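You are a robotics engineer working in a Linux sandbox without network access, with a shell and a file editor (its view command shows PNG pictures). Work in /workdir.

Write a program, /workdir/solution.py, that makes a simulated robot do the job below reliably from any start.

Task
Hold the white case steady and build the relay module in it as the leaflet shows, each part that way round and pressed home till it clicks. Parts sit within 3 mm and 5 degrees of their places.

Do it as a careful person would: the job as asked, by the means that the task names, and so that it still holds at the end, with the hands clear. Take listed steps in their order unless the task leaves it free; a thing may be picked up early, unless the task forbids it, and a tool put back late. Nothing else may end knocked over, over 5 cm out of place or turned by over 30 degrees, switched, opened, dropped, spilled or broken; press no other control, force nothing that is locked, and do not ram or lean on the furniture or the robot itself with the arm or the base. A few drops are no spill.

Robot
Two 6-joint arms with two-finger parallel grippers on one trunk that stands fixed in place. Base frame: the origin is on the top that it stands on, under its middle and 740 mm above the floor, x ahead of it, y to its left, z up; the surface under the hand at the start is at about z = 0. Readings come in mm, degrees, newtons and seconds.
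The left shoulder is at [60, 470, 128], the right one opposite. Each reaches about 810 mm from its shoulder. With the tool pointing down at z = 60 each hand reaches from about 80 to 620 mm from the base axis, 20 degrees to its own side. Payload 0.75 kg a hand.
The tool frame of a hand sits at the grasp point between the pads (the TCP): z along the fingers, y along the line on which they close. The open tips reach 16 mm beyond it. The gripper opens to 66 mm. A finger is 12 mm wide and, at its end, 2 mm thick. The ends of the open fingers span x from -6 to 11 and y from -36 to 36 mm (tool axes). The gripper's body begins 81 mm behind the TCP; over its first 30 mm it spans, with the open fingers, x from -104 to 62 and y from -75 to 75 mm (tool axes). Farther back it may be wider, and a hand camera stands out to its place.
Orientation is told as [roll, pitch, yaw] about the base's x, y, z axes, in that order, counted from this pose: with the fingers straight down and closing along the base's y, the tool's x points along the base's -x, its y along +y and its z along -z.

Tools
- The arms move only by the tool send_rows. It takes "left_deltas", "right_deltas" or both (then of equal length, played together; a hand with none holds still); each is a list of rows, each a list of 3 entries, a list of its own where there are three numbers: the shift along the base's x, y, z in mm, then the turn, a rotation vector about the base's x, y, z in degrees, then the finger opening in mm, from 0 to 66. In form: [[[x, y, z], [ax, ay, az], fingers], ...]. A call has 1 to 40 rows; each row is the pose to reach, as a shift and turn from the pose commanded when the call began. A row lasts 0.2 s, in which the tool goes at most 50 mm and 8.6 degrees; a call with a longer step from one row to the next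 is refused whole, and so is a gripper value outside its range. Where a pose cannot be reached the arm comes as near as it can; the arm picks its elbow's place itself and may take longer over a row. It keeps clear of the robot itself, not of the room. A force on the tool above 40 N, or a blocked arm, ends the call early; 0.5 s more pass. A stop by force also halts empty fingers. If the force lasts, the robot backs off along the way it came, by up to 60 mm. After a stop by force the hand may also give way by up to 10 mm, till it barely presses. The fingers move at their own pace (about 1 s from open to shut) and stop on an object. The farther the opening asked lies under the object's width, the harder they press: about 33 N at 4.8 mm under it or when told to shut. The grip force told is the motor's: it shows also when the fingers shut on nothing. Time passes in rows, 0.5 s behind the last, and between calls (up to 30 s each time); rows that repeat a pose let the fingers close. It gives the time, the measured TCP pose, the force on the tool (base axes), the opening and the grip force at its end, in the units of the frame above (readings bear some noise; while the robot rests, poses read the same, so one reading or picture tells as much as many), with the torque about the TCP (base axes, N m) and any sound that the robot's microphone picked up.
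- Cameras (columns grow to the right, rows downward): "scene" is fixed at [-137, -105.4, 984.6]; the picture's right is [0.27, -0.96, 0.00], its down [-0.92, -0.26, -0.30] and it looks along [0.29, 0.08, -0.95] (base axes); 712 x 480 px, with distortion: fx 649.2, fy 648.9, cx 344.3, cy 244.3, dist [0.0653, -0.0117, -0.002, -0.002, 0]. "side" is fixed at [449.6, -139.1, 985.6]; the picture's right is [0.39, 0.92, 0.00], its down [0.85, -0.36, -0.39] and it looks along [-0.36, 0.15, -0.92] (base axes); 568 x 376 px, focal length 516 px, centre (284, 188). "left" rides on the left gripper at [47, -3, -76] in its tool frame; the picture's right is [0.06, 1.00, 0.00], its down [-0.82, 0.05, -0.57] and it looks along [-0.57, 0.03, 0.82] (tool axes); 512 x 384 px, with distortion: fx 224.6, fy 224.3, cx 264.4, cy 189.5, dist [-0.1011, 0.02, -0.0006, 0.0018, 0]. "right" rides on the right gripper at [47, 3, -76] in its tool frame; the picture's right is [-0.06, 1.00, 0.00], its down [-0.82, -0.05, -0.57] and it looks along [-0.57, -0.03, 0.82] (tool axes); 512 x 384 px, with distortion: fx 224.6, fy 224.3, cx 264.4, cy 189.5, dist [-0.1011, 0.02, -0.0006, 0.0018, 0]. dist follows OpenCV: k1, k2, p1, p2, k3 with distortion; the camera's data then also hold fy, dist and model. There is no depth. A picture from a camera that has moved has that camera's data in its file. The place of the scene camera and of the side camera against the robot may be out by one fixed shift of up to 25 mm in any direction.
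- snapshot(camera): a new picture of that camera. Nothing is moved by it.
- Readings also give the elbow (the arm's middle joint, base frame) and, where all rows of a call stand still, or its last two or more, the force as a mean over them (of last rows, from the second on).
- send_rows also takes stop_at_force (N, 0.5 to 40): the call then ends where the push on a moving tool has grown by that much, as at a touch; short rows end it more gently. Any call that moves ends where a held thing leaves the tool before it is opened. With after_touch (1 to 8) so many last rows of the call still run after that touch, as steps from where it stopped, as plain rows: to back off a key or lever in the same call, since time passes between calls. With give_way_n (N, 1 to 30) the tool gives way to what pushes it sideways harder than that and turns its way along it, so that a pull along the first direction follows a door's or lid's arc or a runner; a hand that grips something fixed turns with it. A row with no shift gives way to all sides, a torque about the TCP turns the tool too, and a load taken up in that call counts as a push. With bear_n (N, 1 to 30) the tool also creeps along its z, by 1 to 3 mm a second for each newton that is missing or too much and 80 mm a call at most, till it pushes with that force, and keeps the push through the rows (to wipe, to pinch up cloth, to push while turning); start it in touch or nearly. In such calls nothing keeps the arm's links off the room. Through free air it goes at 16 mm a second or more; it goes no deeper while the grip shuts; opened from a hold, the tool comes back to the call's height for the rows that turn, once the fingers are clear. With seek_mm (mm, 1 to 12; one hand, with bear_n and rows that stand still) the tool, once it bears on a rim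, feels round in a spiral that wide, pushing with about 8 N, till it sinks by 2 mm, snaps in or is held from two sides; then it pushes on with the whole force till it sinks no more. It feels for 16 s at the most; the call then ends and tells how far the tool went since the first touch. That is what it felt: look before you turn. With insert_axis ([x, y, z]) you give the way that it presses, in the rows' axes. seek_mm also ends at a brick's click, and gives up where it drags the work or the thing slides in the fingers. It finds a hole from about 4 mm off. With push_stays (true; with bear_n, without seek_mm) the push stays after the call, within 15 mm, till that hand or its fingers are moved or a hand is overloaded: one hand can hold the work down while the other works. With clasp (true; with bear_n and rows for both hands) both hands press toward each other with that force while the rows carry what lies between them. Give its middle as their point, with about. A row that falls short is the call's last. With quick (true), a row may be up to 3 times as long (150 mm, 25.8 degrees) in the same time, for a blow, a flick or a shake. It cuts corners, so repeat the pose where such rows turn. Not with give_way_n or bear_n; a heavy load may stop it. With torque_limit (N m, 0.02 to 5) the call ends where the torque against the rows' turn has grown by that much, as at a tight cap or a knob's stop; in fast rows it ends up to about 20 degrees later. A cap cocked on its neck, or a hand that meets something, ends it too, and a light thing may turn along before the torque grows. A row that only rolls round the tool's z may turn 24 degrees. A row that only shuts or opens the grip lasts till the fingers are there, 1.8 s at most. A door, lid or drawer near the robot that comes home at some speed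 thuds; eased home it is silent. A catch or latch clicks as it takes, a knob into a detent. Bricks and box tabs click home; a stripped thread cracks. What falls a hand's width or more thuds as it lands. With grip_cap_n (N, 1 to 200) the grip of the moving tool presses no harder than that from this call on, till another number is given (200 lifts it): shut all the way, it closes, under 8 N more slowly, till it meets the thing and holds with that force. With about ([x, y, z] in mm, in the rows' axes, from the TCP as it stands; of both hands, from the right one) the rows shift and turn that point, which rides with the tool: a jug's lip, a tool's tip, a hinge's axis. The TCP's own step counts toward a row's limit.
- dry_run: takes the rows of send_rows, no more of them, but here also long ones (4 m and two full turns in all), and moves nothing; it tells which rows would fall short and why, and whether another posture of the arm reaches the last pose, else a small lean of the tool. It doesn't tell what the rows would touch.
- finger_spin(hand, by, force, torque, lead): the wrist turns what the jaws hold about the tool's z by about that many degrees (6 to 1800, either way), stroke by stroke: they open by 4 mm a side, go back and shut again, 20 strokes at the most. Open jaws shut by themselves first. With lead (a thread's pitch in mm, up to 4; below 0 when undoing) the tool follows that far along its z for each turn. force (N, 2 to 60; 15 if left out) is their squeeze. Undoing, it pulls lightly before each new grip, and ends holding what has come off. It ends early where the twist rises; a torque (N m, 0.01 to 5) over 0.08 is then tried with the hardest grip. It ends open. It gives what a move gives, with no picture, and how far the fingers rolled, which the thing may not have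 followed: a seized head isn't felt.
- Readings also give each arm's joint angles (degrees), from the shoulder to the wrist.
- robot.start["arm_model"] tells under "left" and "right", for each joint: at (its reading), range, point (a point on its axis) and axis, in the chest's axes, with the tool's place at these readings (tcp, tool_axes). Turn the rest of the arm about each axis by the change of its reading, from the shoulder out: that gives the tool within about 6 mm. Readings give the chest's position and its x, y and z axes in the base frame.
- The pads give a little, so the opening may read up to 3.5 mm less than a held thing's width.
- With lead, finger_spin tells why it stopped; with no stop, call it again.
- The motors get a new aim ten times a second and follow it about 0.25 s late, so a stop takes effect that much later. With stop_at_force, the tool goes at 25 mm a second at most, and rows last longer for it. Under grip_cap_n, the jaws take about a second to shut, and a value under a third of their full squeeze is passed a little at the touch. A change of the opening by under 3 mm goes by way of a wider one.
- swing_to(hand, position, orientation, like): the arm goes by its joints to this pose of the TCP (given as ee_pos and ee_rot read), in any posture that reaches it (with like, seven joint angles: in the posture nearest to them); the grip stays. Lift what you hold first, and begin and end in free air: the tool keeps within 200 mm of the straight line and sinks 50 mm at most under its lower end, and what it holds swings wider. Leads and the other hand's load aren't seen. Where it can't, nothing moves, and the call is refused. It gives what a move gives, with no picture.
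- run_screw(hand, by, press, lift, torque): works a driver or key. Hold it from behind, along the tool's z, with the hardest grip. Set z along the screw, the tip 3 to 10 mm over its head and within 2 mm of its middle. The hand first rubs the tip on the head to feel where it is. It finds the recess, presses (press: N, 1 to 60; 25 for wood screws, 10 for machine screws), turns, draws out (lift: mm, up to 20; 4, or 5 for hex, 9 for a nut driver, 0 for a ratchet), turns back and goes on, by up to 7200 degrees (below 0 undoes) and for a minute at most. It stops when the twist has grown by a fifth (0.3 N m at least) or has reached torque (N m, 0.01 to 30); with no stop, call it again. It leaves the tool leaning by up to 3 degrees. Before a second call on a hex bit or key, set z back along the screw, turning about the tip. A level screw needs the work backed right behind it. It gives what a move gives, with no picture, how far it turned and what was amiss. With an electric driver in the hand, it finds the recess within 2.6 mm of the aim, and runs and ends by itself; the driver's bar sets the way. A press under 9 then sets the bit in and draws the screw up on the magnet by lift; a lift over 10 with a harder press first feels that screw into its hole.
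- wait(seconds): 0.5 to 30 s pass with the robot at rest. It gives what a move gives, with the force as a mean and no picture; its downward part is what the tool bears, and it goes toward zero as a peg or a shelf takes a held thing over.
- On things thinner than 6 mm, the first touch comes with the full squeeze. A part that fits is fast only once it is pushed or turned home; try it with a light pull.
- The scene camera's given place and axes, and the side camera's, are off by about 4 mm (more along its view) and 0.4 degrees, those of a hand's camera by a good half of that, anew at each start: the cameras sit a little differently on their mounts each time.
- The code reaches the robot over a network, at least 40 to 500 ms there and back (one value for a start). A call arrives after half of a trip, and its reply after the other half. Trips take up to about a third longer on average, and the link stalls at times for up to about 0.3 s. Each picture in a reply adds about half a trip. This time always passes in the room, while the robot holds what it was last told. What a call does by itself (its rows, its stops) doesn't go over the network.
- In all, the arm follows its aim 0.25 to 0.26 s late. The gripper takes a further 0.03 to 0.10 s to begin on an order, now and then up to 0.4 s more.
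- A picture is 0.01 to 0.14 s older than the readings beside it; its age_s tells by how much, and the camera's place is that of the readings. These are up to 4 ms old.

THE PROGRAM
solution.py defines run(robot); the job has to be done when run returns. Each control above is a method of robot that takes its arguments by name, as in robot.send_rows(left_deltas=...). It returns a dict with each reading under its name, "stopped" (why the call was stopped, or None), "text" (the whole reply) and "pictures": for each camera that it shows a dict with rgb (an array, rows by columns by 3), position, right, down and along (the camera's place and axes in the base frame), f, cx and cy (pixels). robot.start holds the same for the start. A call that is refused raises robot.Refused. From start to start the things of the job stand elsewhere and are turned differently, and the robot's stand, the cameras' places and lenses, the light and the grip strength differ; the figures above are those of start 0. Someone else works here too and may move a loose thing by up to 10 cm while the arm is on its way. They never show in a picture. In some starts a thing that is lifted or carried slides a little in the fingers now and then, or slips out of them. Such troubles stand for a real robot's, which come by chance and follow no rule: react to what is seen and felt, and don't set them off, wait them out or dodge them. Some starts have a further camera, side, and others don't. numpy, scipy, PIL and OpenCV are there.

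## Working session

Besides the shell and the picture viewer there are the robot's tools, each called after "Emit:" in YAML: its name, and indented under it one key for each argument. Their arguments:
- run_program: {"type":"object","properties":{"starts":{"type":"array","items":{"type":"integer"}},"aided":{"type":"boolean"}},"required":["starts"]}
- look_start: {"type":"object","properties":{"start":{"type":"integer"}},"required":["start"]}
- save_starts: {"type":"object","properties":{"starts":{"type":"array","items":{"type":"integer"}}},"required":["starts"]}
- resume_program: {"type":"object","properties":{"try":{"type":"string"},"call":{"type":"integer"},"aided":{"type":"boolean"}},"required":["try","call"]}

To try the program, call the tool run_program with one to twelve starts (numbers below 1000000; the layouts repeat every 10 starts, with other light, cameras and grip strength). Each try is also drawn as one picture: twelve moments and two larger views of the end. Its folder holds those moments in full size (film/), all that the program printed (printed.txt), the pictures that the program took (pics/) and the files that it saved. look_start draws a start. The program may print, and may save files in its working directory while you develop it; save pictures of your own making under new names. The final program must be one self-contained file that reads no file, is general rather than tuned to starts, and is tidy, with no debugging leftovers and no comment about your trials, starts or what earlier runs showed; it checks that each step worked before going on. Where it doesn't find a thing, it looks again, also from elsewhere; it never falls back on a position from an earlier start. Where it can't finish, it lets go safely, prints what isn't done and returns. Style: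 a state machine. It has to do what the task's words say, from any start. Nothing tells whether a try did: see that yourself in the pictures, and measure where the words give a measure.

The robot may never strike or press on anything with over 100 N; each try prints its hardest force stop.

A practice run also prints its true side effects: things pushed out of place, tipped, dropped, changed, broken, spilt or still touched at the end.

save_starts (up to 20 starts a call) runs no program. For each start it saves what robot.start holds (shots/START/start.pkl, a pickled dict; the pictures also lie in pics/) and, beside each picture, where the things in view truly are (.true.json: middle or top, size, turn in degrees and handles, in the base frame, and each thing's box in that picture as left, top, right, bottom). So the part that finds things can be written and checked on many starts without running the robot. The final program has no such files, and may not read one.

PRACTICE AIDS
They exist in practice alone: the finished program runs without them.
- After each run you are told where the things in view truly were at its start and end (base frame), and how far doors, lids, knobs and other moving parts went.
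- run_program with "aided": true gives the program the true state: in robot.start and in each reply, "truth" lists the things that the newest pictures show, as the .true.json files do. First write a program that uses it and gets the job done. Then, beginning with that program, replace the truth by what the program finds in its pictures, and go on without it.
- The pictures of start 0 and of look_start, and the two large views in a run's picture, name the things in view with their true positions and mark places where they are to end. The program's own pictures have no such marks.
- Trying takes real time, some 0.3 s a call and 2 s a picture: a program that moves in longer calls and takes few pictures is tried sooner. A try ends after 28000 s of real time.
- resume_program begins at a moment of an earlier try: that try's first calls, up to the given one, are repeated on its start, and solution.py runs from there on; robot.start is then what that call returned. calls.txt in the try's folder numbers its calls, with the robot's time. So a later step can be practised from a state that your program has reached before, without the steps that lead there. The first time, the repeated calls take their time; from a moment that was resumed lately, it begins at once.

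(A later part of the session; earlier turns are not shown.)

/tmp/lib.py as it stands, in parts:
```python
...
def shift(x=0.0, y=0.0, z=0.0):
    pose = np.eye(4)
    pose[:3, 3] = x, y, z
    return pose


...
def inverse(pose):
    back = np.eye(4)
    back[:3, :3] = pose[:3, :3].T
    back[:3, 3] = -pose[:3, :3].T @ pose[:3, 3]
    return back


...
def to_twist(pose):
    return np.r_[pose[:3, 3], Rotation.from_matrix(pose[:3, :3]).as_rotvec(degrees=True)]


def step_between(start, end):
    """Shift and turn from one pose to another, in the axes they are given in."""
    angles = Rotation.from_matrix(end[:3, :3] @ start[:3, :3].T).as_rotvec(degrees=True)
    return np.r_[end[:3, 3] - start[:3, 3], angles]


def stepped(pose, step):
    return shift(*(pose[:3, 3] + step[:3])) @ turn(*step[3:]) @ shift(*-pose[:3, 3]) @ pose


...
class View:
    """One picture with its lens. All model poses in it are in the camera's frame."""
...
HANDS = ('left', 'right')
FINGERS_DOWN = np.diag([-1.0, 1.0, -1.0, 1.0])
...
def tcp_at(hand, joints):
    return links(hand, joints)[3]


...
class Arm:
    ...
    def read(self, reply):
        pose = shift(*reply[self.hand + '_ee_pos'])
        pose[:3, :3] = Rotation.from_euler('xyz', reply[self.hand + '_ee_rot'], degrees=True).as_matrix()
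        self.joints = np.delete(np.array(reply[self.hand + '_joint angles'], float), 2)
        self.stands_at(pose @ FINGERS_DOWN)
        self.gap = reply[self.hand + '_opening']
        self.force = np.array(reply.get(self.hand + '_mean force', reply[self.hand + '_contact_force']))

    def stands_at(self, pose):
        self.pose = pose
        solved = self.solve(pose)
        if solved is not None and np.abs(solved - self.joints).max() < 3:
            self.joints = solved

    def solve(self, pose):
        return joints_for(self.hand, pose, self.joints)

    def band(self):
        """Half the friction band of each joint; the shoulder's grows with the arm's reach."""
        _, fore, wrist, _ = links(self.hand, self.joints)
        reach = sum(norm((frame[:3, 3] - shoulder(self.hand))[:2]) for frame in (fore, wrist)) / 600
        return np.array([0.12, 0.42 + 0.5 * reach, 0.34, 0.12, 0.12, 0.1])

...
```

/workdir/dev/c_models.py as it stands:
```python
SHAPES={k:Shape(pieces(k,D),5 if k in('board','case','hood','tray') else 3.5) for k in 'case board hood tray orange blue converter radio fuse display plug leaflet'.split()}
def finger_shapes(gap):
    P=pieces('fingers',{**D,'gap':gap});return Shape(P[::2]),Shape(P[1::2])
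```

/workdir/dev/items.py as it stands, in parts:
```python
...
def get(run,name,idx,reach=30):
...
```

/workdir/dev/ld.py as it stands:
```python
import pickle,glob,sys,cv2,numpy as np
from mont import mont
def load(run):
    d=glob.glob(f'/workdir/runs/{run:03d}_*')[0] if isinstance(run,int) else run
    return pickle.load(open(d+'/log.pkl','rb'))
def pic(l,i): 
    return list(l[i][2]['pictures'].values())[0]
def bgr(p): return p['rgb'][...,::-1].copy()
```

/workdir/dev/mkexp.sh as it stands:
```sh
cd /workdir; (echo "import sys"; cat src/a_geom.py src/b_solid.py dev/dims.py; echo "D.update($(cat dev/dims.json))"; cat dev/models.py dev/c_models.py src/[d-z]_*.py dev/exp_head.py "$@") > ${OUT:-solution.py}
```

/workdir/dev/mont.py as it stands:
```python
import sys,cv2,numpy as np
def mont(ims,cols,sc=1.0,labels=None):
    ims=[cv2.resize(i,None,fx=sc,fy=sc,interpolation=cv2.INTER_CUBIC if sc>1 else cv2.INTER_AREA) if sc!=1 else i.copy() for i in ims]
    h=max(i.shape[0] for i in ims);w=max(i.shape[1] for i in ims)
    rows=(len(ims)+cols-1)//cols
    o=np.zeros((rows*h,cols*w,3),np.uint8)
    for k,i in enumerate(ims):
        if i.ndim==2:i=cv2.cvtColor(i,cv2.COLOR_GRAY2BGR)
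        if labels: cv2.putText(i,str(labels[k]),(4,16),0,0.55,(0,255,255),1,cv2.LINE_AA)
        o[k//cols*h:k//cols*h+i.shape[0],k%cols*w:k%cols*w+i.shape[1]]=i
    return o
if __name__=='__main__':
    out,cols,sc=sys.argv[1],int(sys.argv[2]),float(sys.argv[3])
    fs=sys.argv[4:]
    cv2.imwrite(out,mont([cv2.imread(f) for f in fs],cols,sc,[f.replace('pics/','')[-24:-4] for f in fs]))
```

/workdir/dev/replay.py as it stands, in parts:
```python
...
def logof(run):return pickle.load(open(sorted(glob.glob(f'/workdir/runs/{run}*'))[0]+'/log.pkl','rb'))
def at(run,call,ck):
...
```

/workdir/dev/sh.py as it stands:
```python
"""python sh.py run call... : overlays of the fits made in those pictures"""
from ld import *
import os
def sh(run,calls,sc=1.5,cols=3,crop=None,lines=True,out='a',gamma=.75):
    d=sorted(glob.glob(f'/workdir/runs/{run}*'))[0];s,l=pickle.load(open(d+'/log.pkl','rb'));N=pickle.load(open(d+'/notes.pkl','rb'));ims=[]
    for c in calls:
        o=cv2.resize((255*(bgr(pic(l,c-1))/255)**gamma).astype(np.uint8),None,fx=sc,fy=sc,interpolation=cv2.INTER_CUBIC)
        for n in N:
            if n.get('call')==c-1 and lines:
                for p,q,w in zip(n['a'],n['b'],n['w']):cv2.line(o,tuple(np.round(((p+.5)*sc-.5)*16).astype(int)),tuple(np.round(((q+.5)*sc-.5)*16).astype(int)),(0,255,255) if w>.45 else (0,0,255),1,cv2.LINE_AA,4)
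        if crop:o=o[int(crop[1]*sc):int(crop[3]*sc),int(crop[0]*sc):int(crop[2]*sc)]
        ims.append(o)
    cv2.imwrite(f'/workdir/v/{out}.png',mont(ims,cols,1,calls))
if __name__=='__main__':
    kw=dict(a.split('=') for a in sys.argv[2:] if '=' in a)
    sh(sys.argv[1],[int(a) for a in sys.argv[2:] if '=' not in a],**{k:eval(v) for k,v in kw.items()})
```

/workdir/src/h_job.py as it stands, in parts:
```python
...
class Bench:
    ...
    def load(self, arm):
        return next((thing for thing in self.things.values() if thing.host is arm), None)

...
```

Emit:
resume_program:
  try: "018_start16"
  call: 146

```text
start 16: the program ran to its end; ended at 316 s after 78 calls; force stops 0; side effects: rm case is still touched; picture: runs/019_start16/film.png
truly, at the start (base frame, mm): white module case middle [187.0, 30.0, 7.0], turned -67.0 degrees; green relay board middle [-15.0, 231.0, 28.0], turned -110.0 degrees; orange relay middle [266.0, -163.0, 21.0], turned -88.0 degrees; blue relay middle [269.0, -259.0, 21.0], turned -88.0 degrees; blue relay middle [267.0, -211.0, 21.0], turned -88.0 degrees; orange relay middle [270.0, -307.0, 21.0], turned -88.0 degrees; silver converter module middle [207.0, -205.0, 20.0], turned -88.0 degrees; red radio module middle [206.0, -161.0, 22.0], turned -88.0 degrees; yellow fuse middle [208.0, -243.0, 19.0], turned -88.0 degrees; grey module hood middle [196.0, 259.0, 24.0], turned -121.0 degrees; black display middle [210.0, -303.0, 15.0], turned -88.0 degrees; green terminal plug middle [89.0, -126.0, 7.0], turned -95.0 degrees; green terminal plug middle [42.0, -226.0, 7.0], turned -57.0 degrees; green terminal plug middle [7.0, -300.0, 7.0], turned 81.0 degrees; green terminal plug middle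 [-43.0, -245.0, 7.0], turned 82.0 degrees; leaflet middle [445.0, -12.0, 133.0], turned -97.0 degrees
truly, at the end (base frame, mm): white module case middle [188.0, 31.0, 7.0], turned -68.0 degrees; green relay board middle [188.0, 31.0, 24.0], turned -68.0 degrees; orange relay middle [164.0, 89.0, 28.0], turned -68.0 degrees; blue relay middle [177.0, 58.0, 28.0], turned -67.0 degrees; blue relay middle [170.0, 74.0, 29.0], turned -68.0 degrees; orange relay middle [184.0, 42.0, 28.0], turned -68.0 degrees; silver converter module middle [206.0, -207.0, 20.0], turned -89.0 degrees; red radio module middle [205.0, -163.0, 22.0], turned -89.0 degrees; yellow fuse middle [207.0, -245.0, 19.0], turned -89.0 degrees; grey module hood middle [198.0, 262.0, 24.0], turned -120.0 degrees; black display middle [208.0, -305.0, 15.0], turned -89.0 degrees; green terminal plug middle [89.0, -126.0, 7.0], turned -95.0 degrees; green terminal plug middle [42.0, -226.0, 7.0], turned -57.0 degrees; green terminal plug middle [7.0, -300.0, 7.0], turned 81.0 degrees; green terminal plug middle [-43.0, -245.0, 7.0], turned 82.0 degrees; parts holder middle [239.0, -238.0, 6.0], turned -89.0 degrees
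[-0.3 -0.4 -0.2]
   see 68 orange relay 2 sup 0.87 n 34 [ 0.1  0.  -0.1  0.  -0.  -0. ] tilt 1.2 z 19.6
   see 68 orange relay 2 sup 0.90 n 35 [-1.3  0.  -2.  -0.  -3.5 -0.1] tilt 3.8 z 17.7
   see 68 case sup 0.78 n 453 [ 0.   0.5  0.2 -0.   0.1 -0. ] tilt 1.2 z -0.7
  offset 9.2 [ 0.  -0.3  0. ] [-0.1 -0.4  0.4]
CK 214 (68) lined 131s
before 9.158230784625566 [ 0.  -0.3  0. ] [-0.1 -0.4  0.4]
  ! 69 ['the right tool went since the first touch: [-0.7, -3.6, -7.0]', 'heard: snap', 'stopped in row 3 (right hand): it sank and bears again, or is held from two sides; the commanded pose is now the measured one']
['the right tool went since the first touch: [-0.7, -3.6, -7.0]', 'heard: snap', 'stopped in row 3 (right hand): it sank and bears again, or is held from two sides; the commanded pose is now the measured one'] 10.100000000000023 [0.6 1.8 9.5] [-0.2  0.6  1. ] then 0.9289955820653759 [-1.   0.1  0. ] [1.8 2.5 0.2]
   see 70 case sup 0.72 n 442 [-0.4  0.4 -0.3  0.   0.1  0.2] tilt 1.2 z -1.0
   see 70 orange relay 2 sup 0.91 n 19 [-0. -0.  0. -0. -0. -0.] tilt 2.8 z 11.3
   see 70 orange relay 2 sup 0.90 n 18 [-0.1 -0.  -0.  -0.1 -0.2 -0.1] tilt 2.6 z 11.3
after 1.0639270185340592 [-1.3  0.8  0. ] [ 1.7  2.3 -0.1]
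   see 74 case sup 0.81 n 585 [ 0.9 -0.4  0.3 -0.1 -0.7 -0. ] tilt 1.2 z -0.7
   see 74 orange relay 2 sup 0.91 n 40 [ 0.2  0.3  1.3  0.  -0.6 -0.1] tilt 1.4 z 11.6
 chart [-0.2  0.3 -0.1 -0.6  3.5 -1.9  0.6 -0.1  0.7  1.2 -0.6 -2.3] [-8.2 11.2 -3.6] [('case', 179, 29, -67), ('hood', 188, 257, -121), ('tray', 232, -236, -88), ('leaflet', 437, -12, -97)]
CK 220 (74) done orange relay 2 151s
plan converter 26.0 y0p-0 -
   rate 76 right tray q 0.62 sup 0.77 at [ 231. -238.   -1.] -89 tilt 0.7
   see 78 tray sup 0.74 n 349 [ 0.5  1.1 -0.3 -0.  -0.4 -0. ] tilt 0.9 z -1.0
   see 78 converter sup 0.39 n 71 [ 0.4 -0.1 -1.3 -0.   0.   0.1] tilt 0.9 z 2.0
   see 78 converter sup 0.48 n 71 [ 8.1 -0.1 -1.2 -0.2  2.3  0.4] tilt 1.7 z 2.2
Traceback (most recent call last):
  File "solution.py", line 1673, in get_ready
    job.pick(arm,part,grasp);checkpoint(job,'picked')
    ~~~~~~~~^^^^^^^^^^^^^^^^
  File "solution.py", line 1551, in pick
    self.reach_for(arm, part, grip, grasp)
    ~~~~~~~~~~~~~~^^^^^^^^^^^^^^^^^^^^^^^^
  File "solution.py", line 1524, in reach_for
    self.track(view, thing, STEADY)
    ~~~~~~~~~~^^^^^^^^^^^^^^^^^^^^^
  File "solution.py", line 1376, in track
    raise Missing(thing)
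<run_path>.Missing: the converter is not where it was
```

```bash
cd /workdir; grep -v "^   see\|^   rate" runs/019_start16/printed.txt | head -60; cd dev; python sh.py 019 76 78 sc=2 cols=2 
```

```text
before 9.641919642945414 [ 2.7 -0.2  0. ] [-0.1  0.3  0. ]
  ! 4 ['the right tool went since the first touch: [-4.6, -1.4, -5.7]', 'heard: snap', 'stopped in row 3 (right hand): it sank and bears again, or is held from two sides; the commanded pose is now the measured one']
['the right tool went since the first touch: [-4.6, -1.4, -5.7]', 'heard: snap', 'stopped in row 3 (right hand): it sank and bears again, or is held from two sides; the commanded pose is now the measured one'] 11.5 [0.6 4.1 8.9] [0.2 0.1 0. ] then 0.3504348593364064 [-1.7 -3.1  0. ] [ 2.  3. -1.]
after 0.5641102647633289 [-1.4 -0.2  0. ] [ 1.9  2.7 -0.7]
 chart [-0.3  0.2  0.  -0.7  3.5 -2.   0.7 -0.1  0.5  1.  -0.7 -1.9] [-7.3 12.7 -4.1] [('case', 180, 31, -67), ('hood', 188, 258, -121), ('tray', 233, -234, -88), ('leaflet', 438, -11, -97)]
CK 155 (9) done blue relay 1 23s
plan blue relay 2 24.8 y180p-18 -
CK 166 (20) picked 40s
  offset 18.0 [-1.7  0.8  0. ] [ 0.   0.1 -0.2]
  offset 8.9 [1.3 1.4 0. ] [ 0.  -4.6  0.1]
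  offset 10.8 [-1.1  1.1  0. ] [ 0.1 -0.1  0.3]
  offset 10.9 [-0.7  1.   0. ] [ 0.3 -0.1  0.3]
  offset 11.7 [-1.2  2.3  0. ] [0.4 0.1 0.1]
  offset 11.2 [-0.6  1.   0. ] [ 0.3 -0.3  0.2]
CK 188 (42) lined 67s
before 9.29044870552601 [-0.2  2.2  0. ] [-0.1  0.  -0.1]
  ! 44 ['the right tool went since the first touch: [-4.7, -4.0, -7.3]', 'heard: snap', 'stopped in row 3 (right hand): it sank and bears again, or is held from two sides; the commanded pose is now the measured one']
['the right tool went since the first touch: [-4.7, -4.0, -7.3]', 'heard: snap', 'stopped in row 3 (right hand): it sank and bears again, or is held from two sides; the commanded pose is now the measured one'] 16.700000000000017 [ 1.2  0.9 10.5] [-0.1  0.3  1.3] then -0.6115581331377538 [-1.7 -0.   0. ] [ 0.6  1.1 -1.1]
after -0.5794301290743498 [-2.1  0.2  0. ] [ 0.6  1.2 -1.3]
 chart [-0.3  0.2 -0.  -0.6  3.5 -1.9  0.5 -0.   0.6  1.1 -0.6 -2.3] [-7.5 11.6 -3.8] [('case', 179, 30, -67), ('hood', 188, 257, -121), ('tray', 233, -235, -88), ('leaflet', 438, -12, -97)]
CK 195 (49) done blue relay 2 98s
plan orange relay 2 23.09375528668281 y180p-12 -
CK 206 (60) picked 117s
  offset 16.5 [ 0.3 -0.5  0. ] [-0.3 -0.4 -0.2]
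  offset 9.2 [ 0.  -0.3  0. ] [-0.1 -0.4  0.4]
CK 214 (68) lined 131s
before 9.158230784625566 [ 0.  -0.3  0. ] [-0.1 -0.4  0.4]
  ! 69 ['the right tool went since the first touch: [-0.7, -3.6, -7.0]', 'heard: snap', 'stopped in row 3 (right hand): it sank and bears again, or is held from two sides; the commanded pose is now the measured one']
['the right tool went since the first touch: [-0.7, -3.6, -7.0]', 'heard: snap', 'stopped in row 3 (right hand): it sank and bears again, or is held from two sides; the commanded pose is now the measured one'] 10.100000000000023 [0.6 1.8 9.5] [-0.2  0.6  1. ] then 0.9289955820653759 [-1.   0.1  0. ] [1.8 2.5 0.2]
after 1.0639270185340592 [-1.3  0.8  0. ] [ 1.7  2.3 -0.1]
 chart [-0.2  0.3 -0.1 -0.6  3.5 -1.9  0.6 -0.1  0.7  1.2 -0.6 -2.3] [-8.2 11.2 -3.6] [('case', 179, 29, -67), ('hood', 188, 257, -121), ('tray', 232, -236, -88), ('leaflet', 437, -12, -97)]
CK 220 (74) done orange relay 2 151s
plan converter 26.0 y0p-0 -
Traceback (most recent call last):
  File "solution.py", line 1673, in get_ready
    job.pick(arm,part,grasp);checkpoint(job,'picked')
    ~~~~~~~~^^^^^^^^^^^^^^^^
  File "solution.py", line 1551, in pick
    self.reach_for(arm, part, grip, grasp)
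    ~~~~~~~~~~~~~~^^^^^^^^^^^^^^^^^^^^^^^^
  File "solution.py", line 1524, in reach_for
    self.track(view, thing, STEADY)
    ~~~~~~~~~~^^^^^^^^^^^^^^^^^^^^^
  File "solution.py", line 1376, in track
    raise Missing(thing)
<run_path>.Missing: the converter is not where it was
```

View /workdir/v/a.png

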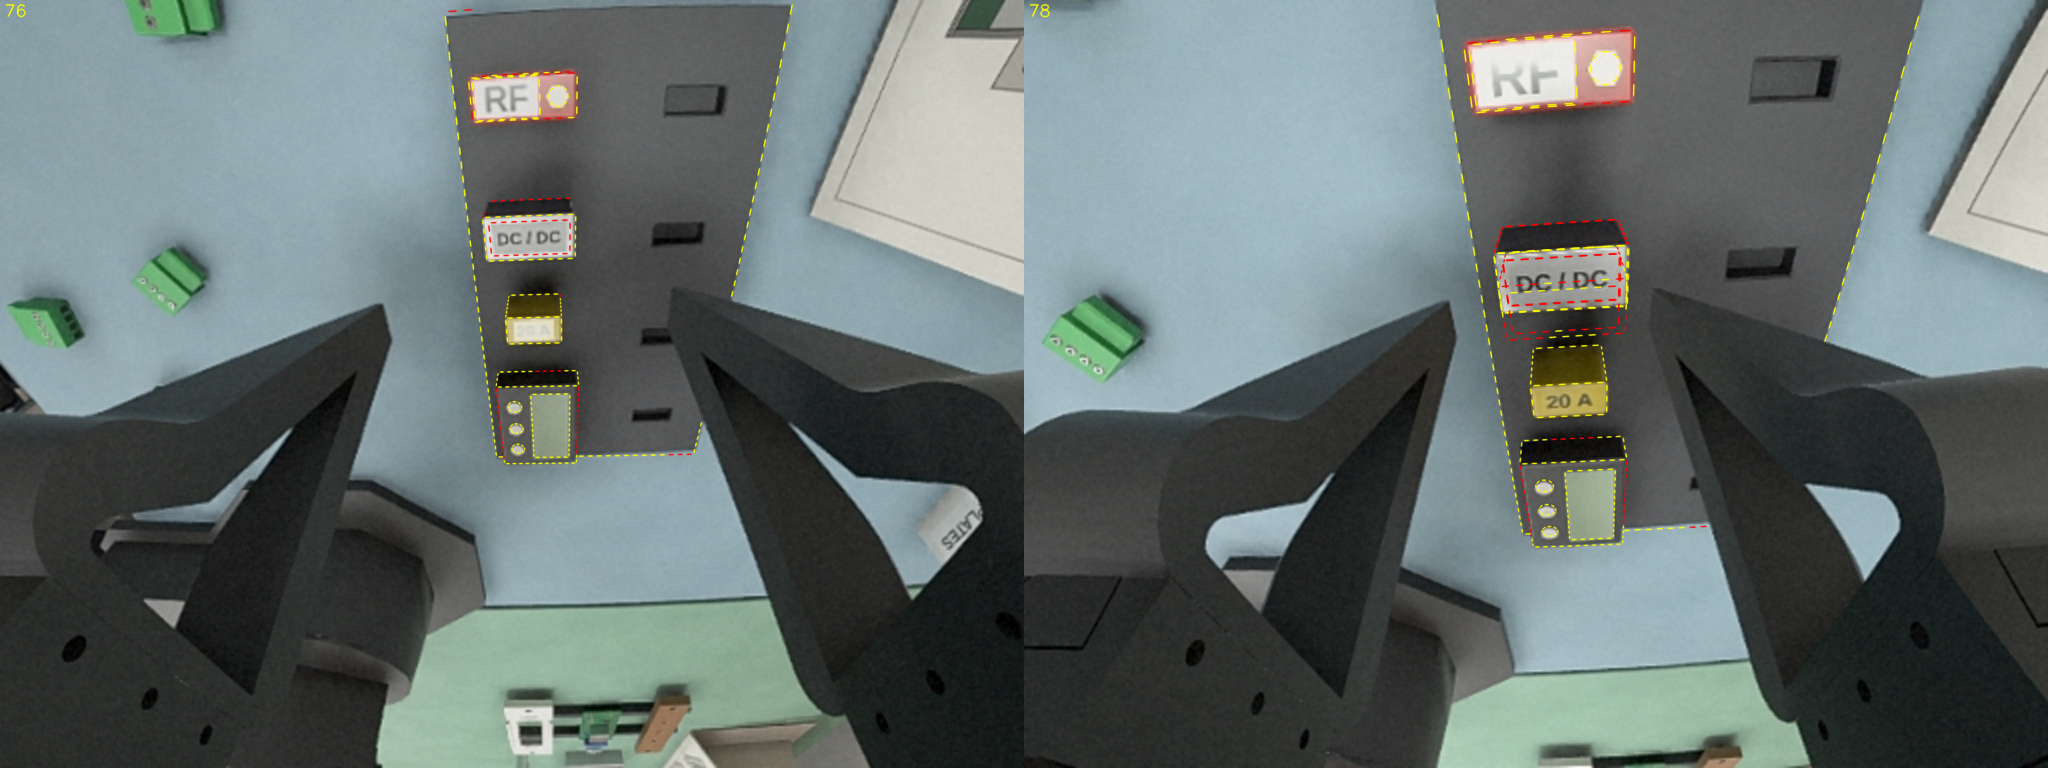

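```bash
cd /workdir/dev; OUT=/tmp/lib.py sh mkexp.sh; cat > leads.py <<'E'
exec(open('replay.py').read())
def table(run,ck,a,b,hand='right'):
    s,l=logof(run);job,_=at(run,0,ck);arm=job.arms[hand];aim=arm.aim;np.set_printoptions(precision=2,suppress=True,linewidth=200,floatmode='fixed',sign='+')
    for i,(n,k,r) in enumerate(l[:b]):
        q0,p0=arm.reading.copy(),arm.read_pose
        if 'left_ee_pos' in r:arm.read(r)
        if n=='snapshot' and k['camera']==hand:arm.stands_at(View(r['pictures'][hand]).given@inverse(arm.given_mount))
        if n=='send_rows' and hand+'_deltas' in k:
            x=k[hand+'_deltas'][-1];aim=stepped(aim,np.r_[x[0],x[1]])
            if 'is now the measured' in r['text']:aim=arm.read_pose
        if i>=a-1:
            qa=arm.solve(aim)
            print(i+1,n[:4],len(k.get(hand+'_deltas',[])),'moved',arm.reading-q0,'lead',qa-arm.reading,'dp',step_between(p0,arm.read_pose)[:3].round(1),arm.force.round(0))
    print(arm.reading,arm.band())
if __name__=='__main__' or 1:table(sys.argv[1],(sys.argv[2],int(sys.argv[3])),int(sys.argv[4]),int(sys.argv[5]),*sys.argv[6:])
E
python leads.py 019 018 146 21 44
```

```text
21 send 14 moved [+38.42 +41.16 -59.82  -9.15 +14.71 +26.17] lead [-0.04 +0.75 -0.53 +0.20 +0.07 -0.06] dp [ -87.50 +315.50   +9.20] [ -2.00 -12.00  -2.00]
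22 snap 0 moved [+0.04 +0.23 -0.49 -0.15 +0.36 +0.21] lead [-0.07 +0.52 -0.05 +0.35 -0.29 -0.27] dp [+0.30 +0.80 +0.30] [ -2.00 -12.00  -2.00]
23 send 5 moved [-0.36 +1.13 +4.72 +2.55 -6.68 -2.83] lead [-0.36 +0.71 +0.66 +0.56 -0.46 -0.57] dp [ -2.40  +0.60 -31.90] [+0.00 +3.00 +4.00]
24 snap 0 moved [-0.04 +0.16 -0.33 -0.05 +0.27 +0.16] lead [-0.32 +0.56 +1.00 +0.61 -0.73 -0.72] dp [+0.60 +0.50 +0.20] [+0.00 +3.00 +4.00]
25 send 2 moved [+0.02 +0.30 +1.05 +0.41 -1.11 -1.04] lead [-0.11 +0.66 +0.77 +0.20 -0.64 -0.12] dp [-1.50 -1.50 -7.80] [+1.00 +2.00 +3.00]
26 send 2 moved [-0.11 +0.00 +0.05 -0.02 -0.47 -0.01] lead [-0.37 -0.12 +0.46 +0.21 -0.17 -0.11] dp [+1.60 +1.00 +0.00] [+1.00 +7.00 +3.00]
27 send 2 moved [-0.03 -0.03 +0.14 -0.14 +0.05 +0.03] lead [-0.18 -1.49 +0.95 +0.35 -0.22 -0.13] dp [+0.40 -1.00 -0.60] [ +3.00 +11.00  -1.00]
28 snap 0 moved [-0.04 +0.22 -0.34 -0.10 +0.34 +0.20] lead [-0.13 -1.71 +1.28 +0.45 -0.55 -0.34] dp [+0.70 +0.10 -0.40] [ +3.00 +11.00  -1.00]
29 send 2 moved [-1.09 -2.17 +4.89 +4.33 -4.96 -3.57] lead [-0.38 -1.62 +0.90 +0.79 -0.64 -0.73] dp [-0.90 -3.90 -1.30] [ +4.00 +12.00  -1.00]
30 send 1 moved [+0.12 -0.14 +0.10 +0.19 -0.36 -0.48] lead [-0.16 -0.40 -0.27 +0.59 -0.28 -0.86] dp [-1.10 +1.20 +1.10] [-1.00 -6.00 -2.00]
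31 send 1 moved [-0.11 +0.06 -0.40 +0.41 +0.01 -0.56] lead [-0.32 -0.48 -0.08 +0.18 -0.29 -0.29] dp [+0.60 +2.10 +2.00] [-3.00 -6.00 -3.00]
32 snap 0 moved [+0.01 +0.20 -0.41 -0.19 +0.28 +0.29] lead [-0.33 -0.68 +0.33 +0.37 -0.57 -0.58] dp [+0.50 +0.80 +0.10] [-3.00 -6.00 -3.00]
33 send 1 moved [+0.00 -0.40 +0.78 +0.14 -0.66 -0.29] lead [-0.10 -1.51 +0.50 +0.23 -0.14 -0.29] dp [-0.40 -1.30 -0.10] [ +3.00 +11.00  -2.00]
34 snap 0 moved [-0.06 +0.18 -0.33 -0.10 +0.25 +0.21] lead [-0.04 -1.69 +0.84 +0.33 -0.39 -0.51] dp [+0.80 +0.50 -0.00] [ +3.00 +11.00  -2.00]
35 send 1 moved [+0.08 -0.24 +0.49 +0.18 -0.44 -0.17] lead [-0.15 -0.72 +0.24 +0.16 +0.05 -0.34] dp [-1.10 -0.50 -0.10] [ +3.00 +10.00  +1.00]
36 send 1 moved [-0.14 -0.02 +0.03 +0.04 +0.17 -0.16] lead [-0.27 +0.04 +0.26 +0.12 -0.12 -0.18] dp [+0.90 -0.90 -0.10] [-0.00 -0.00 -0.00]
37 send 1 moved [+0.00 +0.03 -0.17 +0.01 -0.12 -0.06] lead [-0.06 +0.56 -0.34 +0.11 +0.00 -0.12] dp [+0.40 +1.20 +0.80] [-0.00 -4.00 +1.00]
38 snap 0 moved [+0.05 +0.17 -0.37 -0.15 +0.17 +0.29] lead [-0.10 +0.39 +0.04 +0.26 -0.16 -0.41] dp [+0.20 +1.10 +0.30] [-0.00 -4.00 +1.00]
39 send 2 moved [+0.09 -0.13 +0.29 -0.11 +0.09 +0.10] lead [-0.05 -1.19 +0.40 +0.38 -0.25 -0.51] dp [-1.10 -1.50 -0.60] [+2.00 +7.00 -1.00]
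40 snap 0 moved [-0.01 +0.17 -0.30 -0.11 +0.16 +0.16] lead [-0.04 -1.36 +0.70 +0.49 -0.42 -0.67] dp [+0.50 +0.70 -0.10] [+2.00 +7.00 -1.00]
41 send 2 moved [-0.18 -0.24 +0.36 +0.41 -0.20 -0.42] lead [-0.24 -0.07 +0.30 +0.49 -0.22 -0.25] dp [+0.50 -0.90 +0.60] [+0.00 +2.00 +1.00]
42 send 1 moved [+0.04 +0.13 +0.07 +0.03 -0.05 -0.02] lead [+0.00 +0.61 +0.22 +0.46 -0.16 -0.23] dp [-0.50 -0.20 -1.50] [-1.00 -5.00 +1.00]
43 send 1 moved [-0.18 +0.33 -0.31 +0.20 +0.00 +0.08] lead [-0.21 +0.65 -0.41 +0.26 -0.16 -0.31] dp [+1.50 +1.00 -1.10] [-3.00 -9.00 -0.00]
44 send 3 moved [+0.42 -0.16 +2.63 +0.65 -3.93 +0.05] lead [+0.00 +0.00 +0.00 +0.00 +0.00 +0.00] dp [-3.20 +0.10 -9.90] [ +1.00  +1.00 +11.00]
[+72.43 +30.59 +84.02 +17.64 +49.15 -46.35] [+0.12 +0.99 +0.34 +0.12 +0.12 +0.10]
```

```bash
cd /workdir/dev; cat > t.py <<'E'
exec(open('replay.py').read())
np.set_printoptions(precision=2,suppress=True)
def rp(r,h):
    p=shift(*r[h+'_ee_pos']);p[:3,:3]=Rotation.from_euler('xyz',r[h+'_ee_rot'],degrees=True).as_matrix();return p@FINGERS_DOWN
s,l=logof('018');print(l[2][0],list(l[2][2]), [x[2].keys() for x in l if x[0]=='snapshot'][0], s['pictures']['left'].keys())
for h in HANDS:
    M0=inverse(rp(s,h))@View(s['pictures'][h]).given;last=s;E=[]
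    for n,k,r in l:
        if 'left_ee_pos' in r:last=r
        if n=='snapshot' and k['camera']==h:E.append(to_twist(inverse(rp(last,h))@View(r['pictures'][h]).given@inverse(M0)))
    E=np.array(E);print(h,len(E),E[0],np.median(E,0),E.std(0),to_twist(M0))
for n in range(6):
    s=pickle.load(open(f'/workdir/shots/{n}/start.pkl','rb'));print([to_twist(inverse(rp(s,h))@View(s['pictures'][h]).given) for h in HANDS], s['left_ee_pos'],s['left_ee_rot'])
E
python t.py
```

```text
send_rows ['stopped', 'text', 't', 'left_ee_pos', 'left_ee_rot', 'left_contact_force', 'left_wrist_torque', 'left_opening', 'left_finger_force', 'left_joint angles', 'left_elbow', 'right_ee_pos', 'right_ee_rot', 'right_contact_force', 'right_wrist_torque', 'right_opening', 'right_finger_force', 'right_joint angles', 'right_elbow', "right joints allow a turn about the tool's z of", 'chest position', 'chest axes', 'truth', 'pictures'] dict_keys(['stopped', 'text', 'taken', 'truth', 'pictures']) dict_keys(['position', 'right', 'down', 'along', 'f', 'cx', 'cy', 'fy', 'dist', 'model', 'age_s', 'rgb'])
left 15 [ 0.24 -0.08  0.42  0.09  0.06 -0.01] [ 0.1  -0.15  0.16  0.07  0.06  0.01] [0.23 0.24 0.17 0.04 0.03 0.03] [ 47.15  -2.79 -75.42 -28.17 -26.47  83.65]
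right 47 [-0.35 -0.34 -0.31  0.02 -0.15 -0.09] [-0.75 -1.02 -0.14  0.02 -0.03  0.04] [0.39 0.25 0.21 0.03 0.04 0.04] [ 47.03   3.77 -75.5  -26.86 -28.52  90.19]
[array([ 47.35,  -2.76, -75.13, -28.07, -26.51,  83.6 ]), array([ 46.8 ,   3.6 , -76.03, -26.85, -28.54,  90.21])] [353.5, 28.8, 207.7] [0.7, 0.5, -0.1]
[array([ 46.83,  -2.25, -75.21, -28.11, -26.51,  83.64]), array([ 45.96,   3.31, -75.95, -26.89, -28.54,  90.2 ])] [290.2, 8.6, 207.3] [0.8, 0.4, 0.0]
[array([ 46.89,  -3.03, -75.31, -28.15, -26.47,  83.62]), array([ 46.75,   3.66, -75.8 , -26.96, -28.58,  90.26])] [289.6, 15.9, 207.4] [0.8, 0.3, -0.1]
[array([ 46.85,  -3.03, -75.24, -28.09, -26.52,  83.58]), array([ 47.76,   1.98, -75.9 , -26.95, -28.56,  90.19])] [348.9, 62.7, 207.4] [0.8, 0.5, -0.1]
[array([ 46.92,  -2.66, -75.31, -28.14, -26.49,  83.58]), array([ 45.96,   2.83, -76.01, -26.88, -28.56,  90.14])] [289.9, 9.9, 207.5] [0.7, 0.4, -0.1]
[array([ 47.29,  -2.93, -75.2 , -28.04, -26.47,  83.71]), array([ 47.6 ,   2.5 , -75.77, -26.84, -28.6 ,  90.2 ])] [290.4, 8.9, 207.2] [0.8, 0.3, -0.1]
```

```bash
cd /workdir/dev; cat > t.py <<'E'
exec(open('replay.py').read())
np.set_printoptions(precision=2,suppress=True)
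def rp(r,h):
    p=shift(*r[h+'_ee_pos']);p[:3,:3]=Rotation.from_euler('xyz',r[h+'_ee_rot'],degrees=True).as_matrix();return p@FINGERS_DOWN
for run in('018','019','008','004'):
  s,l=logof(run)
  for h in HANDS:
    last=s;A=[];B=[];F=[]
    for n,k,r in [('snapshot',{'camera':h},s)]*(h in s['pictures'])+l:
        if 'left_ee_pos' in r:last=r
        if n=='snapshot' and k['camera']==h:
            P=rp(last,h);A.append(np.c_[P[:3,:3],np.eye(3)]);B.append(View(r['pictures'][h]).given[:3,3]-P[:3,3])
            F.append(step_between(P,tcp_at(h,np.delete(np.array(last[h+'_joint angles']),2))))
    if len(A)<4:continue
    A=np.concatenate(A);B=np.concatenate(B);x=np.linalg.lstsq(A,B,rcond=None)[0];print(run,h,len(F),x,(A@x-B).reshape(-1,3).std(0),'fk-ee',np.mean(F,0),np.std(F,0))
E
python t.py
```

```text
018 left 16 [ 47.01  -2.76 -75.71  -0.06   0.16  -0.42] [0.15 0.18 0.19] fk-ee [ 0.13  0.08 -0.1   0.01 -0.02 -0.03] [0.18 0.15 0.3  0.06 0.04 0.05]
018 right 48 [ 47.09   2.85 -75.79  -0.11   0.81   0.06] [0.15 0.19 0.21] fk-ee [-0.08 -0.04 -0.01 -0.03 -0.02  0.05] [0.27 0.21 0.3  0.05 0.04 0.06]
019 right 25 [ 47.03   2.75 -75.53  -0.21   0.66   0.34] [0.18 0.18 0.2 ] fk-ee [ 0.08 -0.05  0.08 -0.02 -0.02  0.02] [0.29 0.16 0.33 0.06 0.05 0.03]
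008 left 15 [ 46.94  -2.82 -75.32   0.15   0.19   0.04] [0.31 0.34 0.17] fk-ee [-0.03 -0.    0.13  0.01  0.02 -0.05] [0.22 0.25 0.19 0.04 0.04 0.06]
008 right 16 [ 46.96   2.81 -75.75   0.52   0.54   0.15] [0.32 0.12 0.25] fk-ee [ 0.01  0.07  0.17  0.02 -0.02  0.04] [0.23 0.25 0.27 0.07 0.08 0.06]
004 left 15 [ 47.1   -2.72 -75.98   0.22  -0.15  -0.89] [0.31 0.27 0.29] fk-ee [-0.05  0.05  0.05  0.04  0.02 -0.07] [0.19 0.24 0.26 0.06 0.04 0.04]
004 right 13 [ 47.12   2.77 -75.72   0.97  -0.63  -0.07] [0.24 0.25 0.88] fk-ee [-0.01 -0.11  0.17 -0.02  0.03  0.03] [0.17 0.19 0.25 0.05 0.06 0.05]
```

```bash
cd /workdir/dev; grep "see.*relay" ../runs/019_start16/printed.txt | head -50; python sh.py 019 20 24 28 32 sc=3 cols=4 "crop=(190,90,340,230)"
```

```text
   see 5 blue relay 1 sup 0.95 n 32 [-0.   0.   0.1  0.  -0.   0. ] tilt 3.4 z 11.5
   see 5 blue relay 1 sup 0.96 n 31 [ 0.9 -0.   0.9  0.  -0.1  0. ] tilt 3.3 z 12.3
   see 9 blue relay 1 sup 0.97 n 46 [-0.2 -0.7  0.3  0.2  0.5  0.2] tilt 0.3 z 10.8
   see 13 blue relay 2 sup 0.99 n 38 [-0.1 -0.2 -0.4 -0.   0.   0. ] tilt 0.7 z 3.1
   see 20 blue relay 2 sup 0.90 n 38 [-0.4 -0.  -0.1  0.   1.7  0. ] tilt 1.7 z 51.0
   see 20 blue relay 2 sup 0.90 n 38 [-0.1 -0.   0.3 -0.   2.5 -0. ] tilt 2.3 z 51.3
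   see 24 blue relay 2 sup 0.78 n 38 [ 0. -0. -0. -0. -0. -0.] tilt 1.0 z 28.5
   see 24 blue relay 2 sup 0.88 n 38 [-0.2 -0.  -0.5  0.  -3.1  0. ] tilt 2.9 z 28.0
   see 28 blue relay 2 sup 0.60 n 40 [ 0.1  0.  -0.1  0.  -0.   0. ] tilt 0.9 z 19.6
   see 28 blue relay 2 sup 0.76 n 38 [ 0.1  0.  -0.3  0.  -4.3  0. ] tilt 4.2 z 19.4
   see 32 blue relay 2 sup 0.68 n 39 [-0.1 -0.   0.2 -0.   0.  -0. ] tilt 1.0 z 21.7
   see 32 blue relay 2 sup 0.81 n 42 [-0.4 -0.1  0.3 -0.1 -9.  -0. ] tilt 8.5 z 22.0
   see 34 blue relay 2 sup 0.70 n 38 [-0.  -0.   0.1  0.  -0.   0. ] tilt 1.0 z 21.5
   see 34 blue relay 2 sup 0.74 n 38 [ 1.3 -0.1  1.8 -0.1  0.5 -0. ] tilt 1.4 z 23.2
   see 38 blue relay 2 sup 0.74 n 38 [-0.1 -0.   0.1  0.   0.   0. ] tilt 1.1 z 22.5
   see 38 blue relay 2 sup 0.80 n 39 [ 0.7 -0.   1.   0.   4.9  0. ] tilt 5.8 z 23.4
   see 40 blue relay 2 sup 0.69 n 39 [-0.1 -0.   0.1 -0.   0.  -0. ] tilt 0.9 z 21.8
   see 40 blue relay 2 sup 0.75 n 42 [-0.7 -0.1 -0.  -0.1 -8.8 -0. ] tilt 8.2 z 21.8
   see 45 blue relay 2 sup 0.85 n 23 [-0.  -0.   0.1 -0.  -0.  -0. ] tilt 1.9 z 9.7
   see 45 blue relay 2 sup 0.97 n 31 [ 1.5 -0.   1.5 -0.   0.3 -0. ] tilt 2.1 z 11.1
   see 49 blue relay 2 sup 0.98 n 46 [-0.2 -0.2  0.6 -0.   0.3 -0.2] tilt 1.2 z 11.0
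   see 53 orange relay 2 sup 0.91 n 36 [-0.2 -0.5 -2.1 -0.   0.  -0.1] tilt 1.2 z 4.6
   see 60 orange relay 2 sup 0.82 n 40 [-1.  -0.2 -0.9 -0.1  2.8 -0.1] tilt 1.8 z 51.6
   see 60 orange relay 2 sup 0.86 n 39 [-3.  -0.1 -3.3 -0.1 -0.  -0.1] tilt 1.3 z 49.2
   see 64 orange relay 2 sup 0.83 n 38 [-0. -0. -0. -0.  0. -0.] tilt 1.4 z 26.7
   see 64 orange relay 2 sup 0.85 n 38 [-1.2 -0.1 -1.6 -0.1 -1.6 -0. ] tilt 2.3 z 25.2
   see 68 orange relay 2 sup 0.87 n 34 [ 0.1  0.  -0.1  0.  -0.  -0. ] tilt 1.2 z 19.6
   see 68 orange relay 2 sup 0.90 n 35 [-1.3  0.  -2.  -0.  -3.5 -0.1] tilt 3.8 z 17.7
   see 70 orange relay 2 sup 0.91 n 19 [-0. -0.  0. -0. -0. -0.] tilt 2.8 z 11.3
   see 70 orange relay 2 sup 0.90 n 18 [-0.1 -0.  -0.  -0.1 -0.2 -0.1] tilt 2.6 z 11.3
   see 74 orange relay 2 sup 0.91 n 40 [ 0.2  0.3  1.3  0.  -0.6 -0.1] tilt 1.4 z 11.6
```

View /workdir/v/a.png

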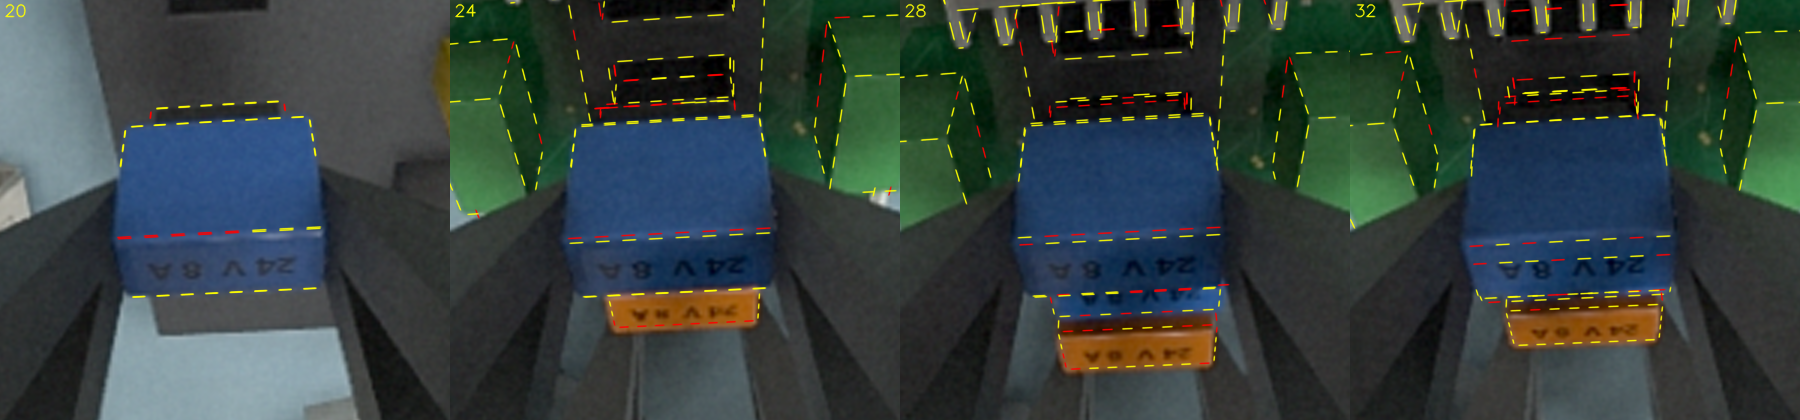

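```bash
cd /workdir/dev; cat dimfit.py items.py; python - <<'E'
import json,glob
T=json.load(open(sorted(glob.glob('/workdir/shots/16/pics/*scene.true.json')+glob.glob('/workdir/shots/16/*scene.true.json'))[0]))
for t in (T if isinstance(T,list) else T.get('things',T)):print({k:v for k,v in t.items() if k!='box'})
E
```

```text
from vz import *
exec(open('/workdir/src/e_kin.py').read())
def tool(reply,h):
    P=shift(*reply[h+'_ee_pos']);P[:3,:3]=Rotation.from_euler('xyz',reply[h+'_ee_rot'],degrees=True).as_matrix();return P@FINGERS_DOWN
def before(l,i,key):
    for k in range(i,-1,-1):
        if key in l[k][2]:return l[k][2]
def pts(name,Dn,base,kw={}):
    out=[]
    for (n,T),(sh,_) in zip(layout(name,Dn),base):
        E=np.concatenate([e for _,e,_ in pieces(n,Dn)])
        out.append(apply(T,E[sh.edge_of,0]+(E[sh.edge_of,1]-E[sh.edge_of,0])*sh.along[:,None]))
    return np.concatenate(out)
def dimfit(items,keys,iters=5,prior=2.,doubt=(2,2,2,1,1,1),reach=6,blur=1.3,verbose=True):
    """items: list of dict(view,name,pose[,others])"""
    D0={k:D[k] for k in keys}
    for it in range(iters):
        H=np.eye(len(keys))/prior**2;g=np.array([D0[k]-D[k] for k in keys])/prior**2
        cache={}
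        for t in items:
            n=t['name']
            if n not in cache:
                G=group(n);p0=pts(n,D,G);cache[n]=(G,[(pts(n,{**D,k:D[k]+.05},G)-p0)/.05 for k in keys])
            G,dp=cache[n];v=t['view']
            piv=t.get('pivot',shift(*G[0][0].middle));g0=t.get('anchor',t['pose']);db=np.array(t.get('doubt',doubt),float)
            f=fit(v,G,g0,db,t.get('others',()),pivot=piv,reach=reach);t['pose']=f.pose;t['fit']=f;e=f.edges
            tw=to_twist(inverse(piv)@inverse(g0)@f.pose@piv)
            if e is None:continue
            e.measure(v,f.pose,6)
            off,S=e.slopes(v,f.pose,piv);r,w=e.match(off,blur if it>1 else blur*1.5)
            J=np.stack([((v.project(apply(f.pose,e.points+.01*d[e.index]))-e.pixels)*e.normals).sum(1)-off for d in dp],1)/.01
            w=w*np.clip(e.length/8,.3,1)*np.where(e.same,.5,1)*t.get('w',1)
            P=np.diag(db**-2.)*('anchor' in t);A=(S.T*w)@S+np.eye(6)*1e-3+P;B=(S.T*w)@J;X=np.linalg.solve(A,np.c_[B,(S.T*w)@r-P@tw])
            H+=(J.T*w)@J-B.T@X[:,:-1];g+=(J.T*w)@r-B.T@X[:,-1]
        d=np.linalg.solve(H,g)
        for k,x in zip(keys,d):D[k]=round(float(D[k]+x),3)
    sd=np.sqrt(np.diag(np.linalg.inv(H)))
    if verbose:
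        print(' '.join(f'{k}={D[k]:.2f}({s:.2f})' for k,s in zip(keys,sd)));print('support',[round(t['fit'].support,2) for t in items])
def save():json.dump(D,open('/workdir/dev/dims.json','w'))
def show(items,cols=3,sc=2,out='a',**k):
    cv2.imwrite(f'/workdir/v/{out}.png',mont([overlay(t['view'],[t['fit']],sc,**k) for t in items],cols))
MOUNT={'left':from_twist([47,-2.8,-75.4,-28.09,-26.51,83.61]),'right':from_twist([47,3.2,-75.9,-26.9,-28.57,90.2])}
def with_fingers(v,h,gap,mount=None):
    v.fingers=[(Shape(pieces('fingers',{**D,'gap':gap})),inverse(MOUNT[h] if mount is None else mount))];return v
def view_of(l,i):
    h=l[i][1]['camera'];v=View(pic(l,i))
    return with_fingers(v,h,before(l,i,h+'_opening')[h+'_opening']) if h in MOUNT else v
from dimfit import *
NM={'board':'green relay board','case':'white module case','hood':'grey module hood'}
def calib(s,h):
    v=View(s['pictures'][h]);f=fit(v,group('tip66'),inverse(MOUNT[h]),[2,2,3,.25,.25,.25],[(Shape(pieces('roots',D)),inverse(MOUNT[h]))],pivot=MOUNT[h],reach=12);return inverse(f.pose)
def truths(l,i,name):
    for k in range(i,-1,-1):
        t=[t for t in l[k][2].get('truth',[]) if t['name']==name]
        if t:return t
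def get(run,name,idx,reach=30):
    s,l=load(run);M={h:calib(s,h) for h in MOUNT};out=[]
    for i in idx:
        h=l[i][1]['camera'];v=with_fingers(View(pic(l,i)),h,before(l,i,h+'_opening')[h+'_opening'],M[h])
        if name=='kit':
            t=truths(l,i,'black display')[0];P=truth_pose(t)@inverse(layout('kit',D)[-1][1])
        else:P=truth_pose(truths(l,i,NM[name])[0])
        f=fit(v,group(name),inverse(v.pose)@P,[8,8,4,3,3,3],reach=reach);f=fit(v,group(name),f.pose,[2,2,2,1,1,1],reach=8)
        out.append(dict(view=v,name=name,pose=f.pose,fit=f,tag=(run,i)))
    return out
{'name': 'white module case', 'centre': [187.0, 30.0, 7.0], 'size': [204.0, 92.0, 14.0], 'yaw': -67.0, 'tilt': 0, 'foot_top_z': [0.0, 14.0]}
{'name': 'green relay board', 'centre': [-15.0, 231.0, 28.0], 'size': [153.0, 85.0, 32.0], 'yaw': -110.0, 'tilt': 0, 'foot_top_z': [12.0, 44.0]}
{'name': 'orange relay', 'centre': [266.0, -163.0, 21.0], 'size': [13.0, 29.0, 32.0], 'yaw': -88.0, 'tilt': 0, 'foot_top_z': [5.0, 37.0]}
{'name': 'blue relay', 'centre': [269.0, -259.0, 21.0], 'size': [13.0, 29.0, 32.0], 'yaw': -88.0, 'tilt': 0, 'foot_top_z': [5.0, 37.0]}
{'name': 'blue relay', 'centre': [267.0, -211.0, 21.0], 'size': [13.0, 29.0, 32.0], 'yaw': -88.0, 'tilt': 0, 'foot_top_z': [5.0, 37.0]}
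{'name': 'orange relay', 'centre': [270.0, -307.0, 21.0], 'size': [13.0, 29.0, 32.0], 'yaw': -88.0, 'tilt': 0, 'foot_top_z': [5.0, 37.0]}
{'name': 'silver converter module', 'centre': [207.0, -205.0, 20.0], 'size': [16.0, 32.0, 29.0], 'yaw': -88.0, 'tilt': 0, 'foot_top_z': [5.0, 34.0]}
{'name': 'red radio module', 'centre': [206.0, -161.0, 22.0], 'size': [13.0, 32.0, 34.0], 'yaw': -88.0, 'tilt': 0, 'foot_top_z': [5.0, 39.0]}
{'name': 'yellow fuse', 'centre': [208.0, -243.0, 19.0], 'size': [12.0, 22.0, 28.0], 'yaw': -88.0, 'tilt': 0, 'foot_top_z': [5.0, 33.0]}
{'name': 'grey module hood', 'centre': [196.0, 259.0, 24.0], 'size': [153.0, 56.0, 48.0], 'yaw': -121.0, 'tilt': 0, 'foot_top_z': [0.0, 48.0]}
{'name': 'black display', 'centre': [210.0, -303.0, 15.0], 'size': [52.0, 38.0, 20.0], 'yaw': -88.0, 'tilt': 0, 'foot_top_z': [5.0, 25.0]}
{'name': 'green terminal plug', 'centre': [89.0, -126.0, 7.0], 'size': [22.0, 13.0, 26.0], 'yaw': -95.0, 'tilt': 90, 'foot_top_z': [0.0, 13.0]}
{'name': 'green terminal plug', 'centre': [42.0, -226.0, 7.0], 'size': [22.0, 13.0, 26.0], 'yaw': -57.0, 'tilt': 90, 'foot_top_z': [0.0, 13.0]}
{'name': 'green terminal plug', 'centre': [7.0, -300.0, 7.0], 'size': [22.0, 13.0, 26.0], 'yaw': 81.0, 'tilt': 90, 'foot_top_z': [0.0, 13.0]}
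{'name': 'green terminal plug', 'centre': [-43.0, -245.0, 7.0], 'size': [22.0, 13.0, 26.0], 'yaw': 82.0, 'tilt': 90, 'foot_top_z': [0.0, 13.0]}
{'name': 'leaflet', 'centre': [445.0, -12.0, 133.0], 'size': [420.0, 193.0, 265.0], 'yaw': -97.0, 'tilt': 0, 'foot_top_z': [0.0, 265.0]}
```

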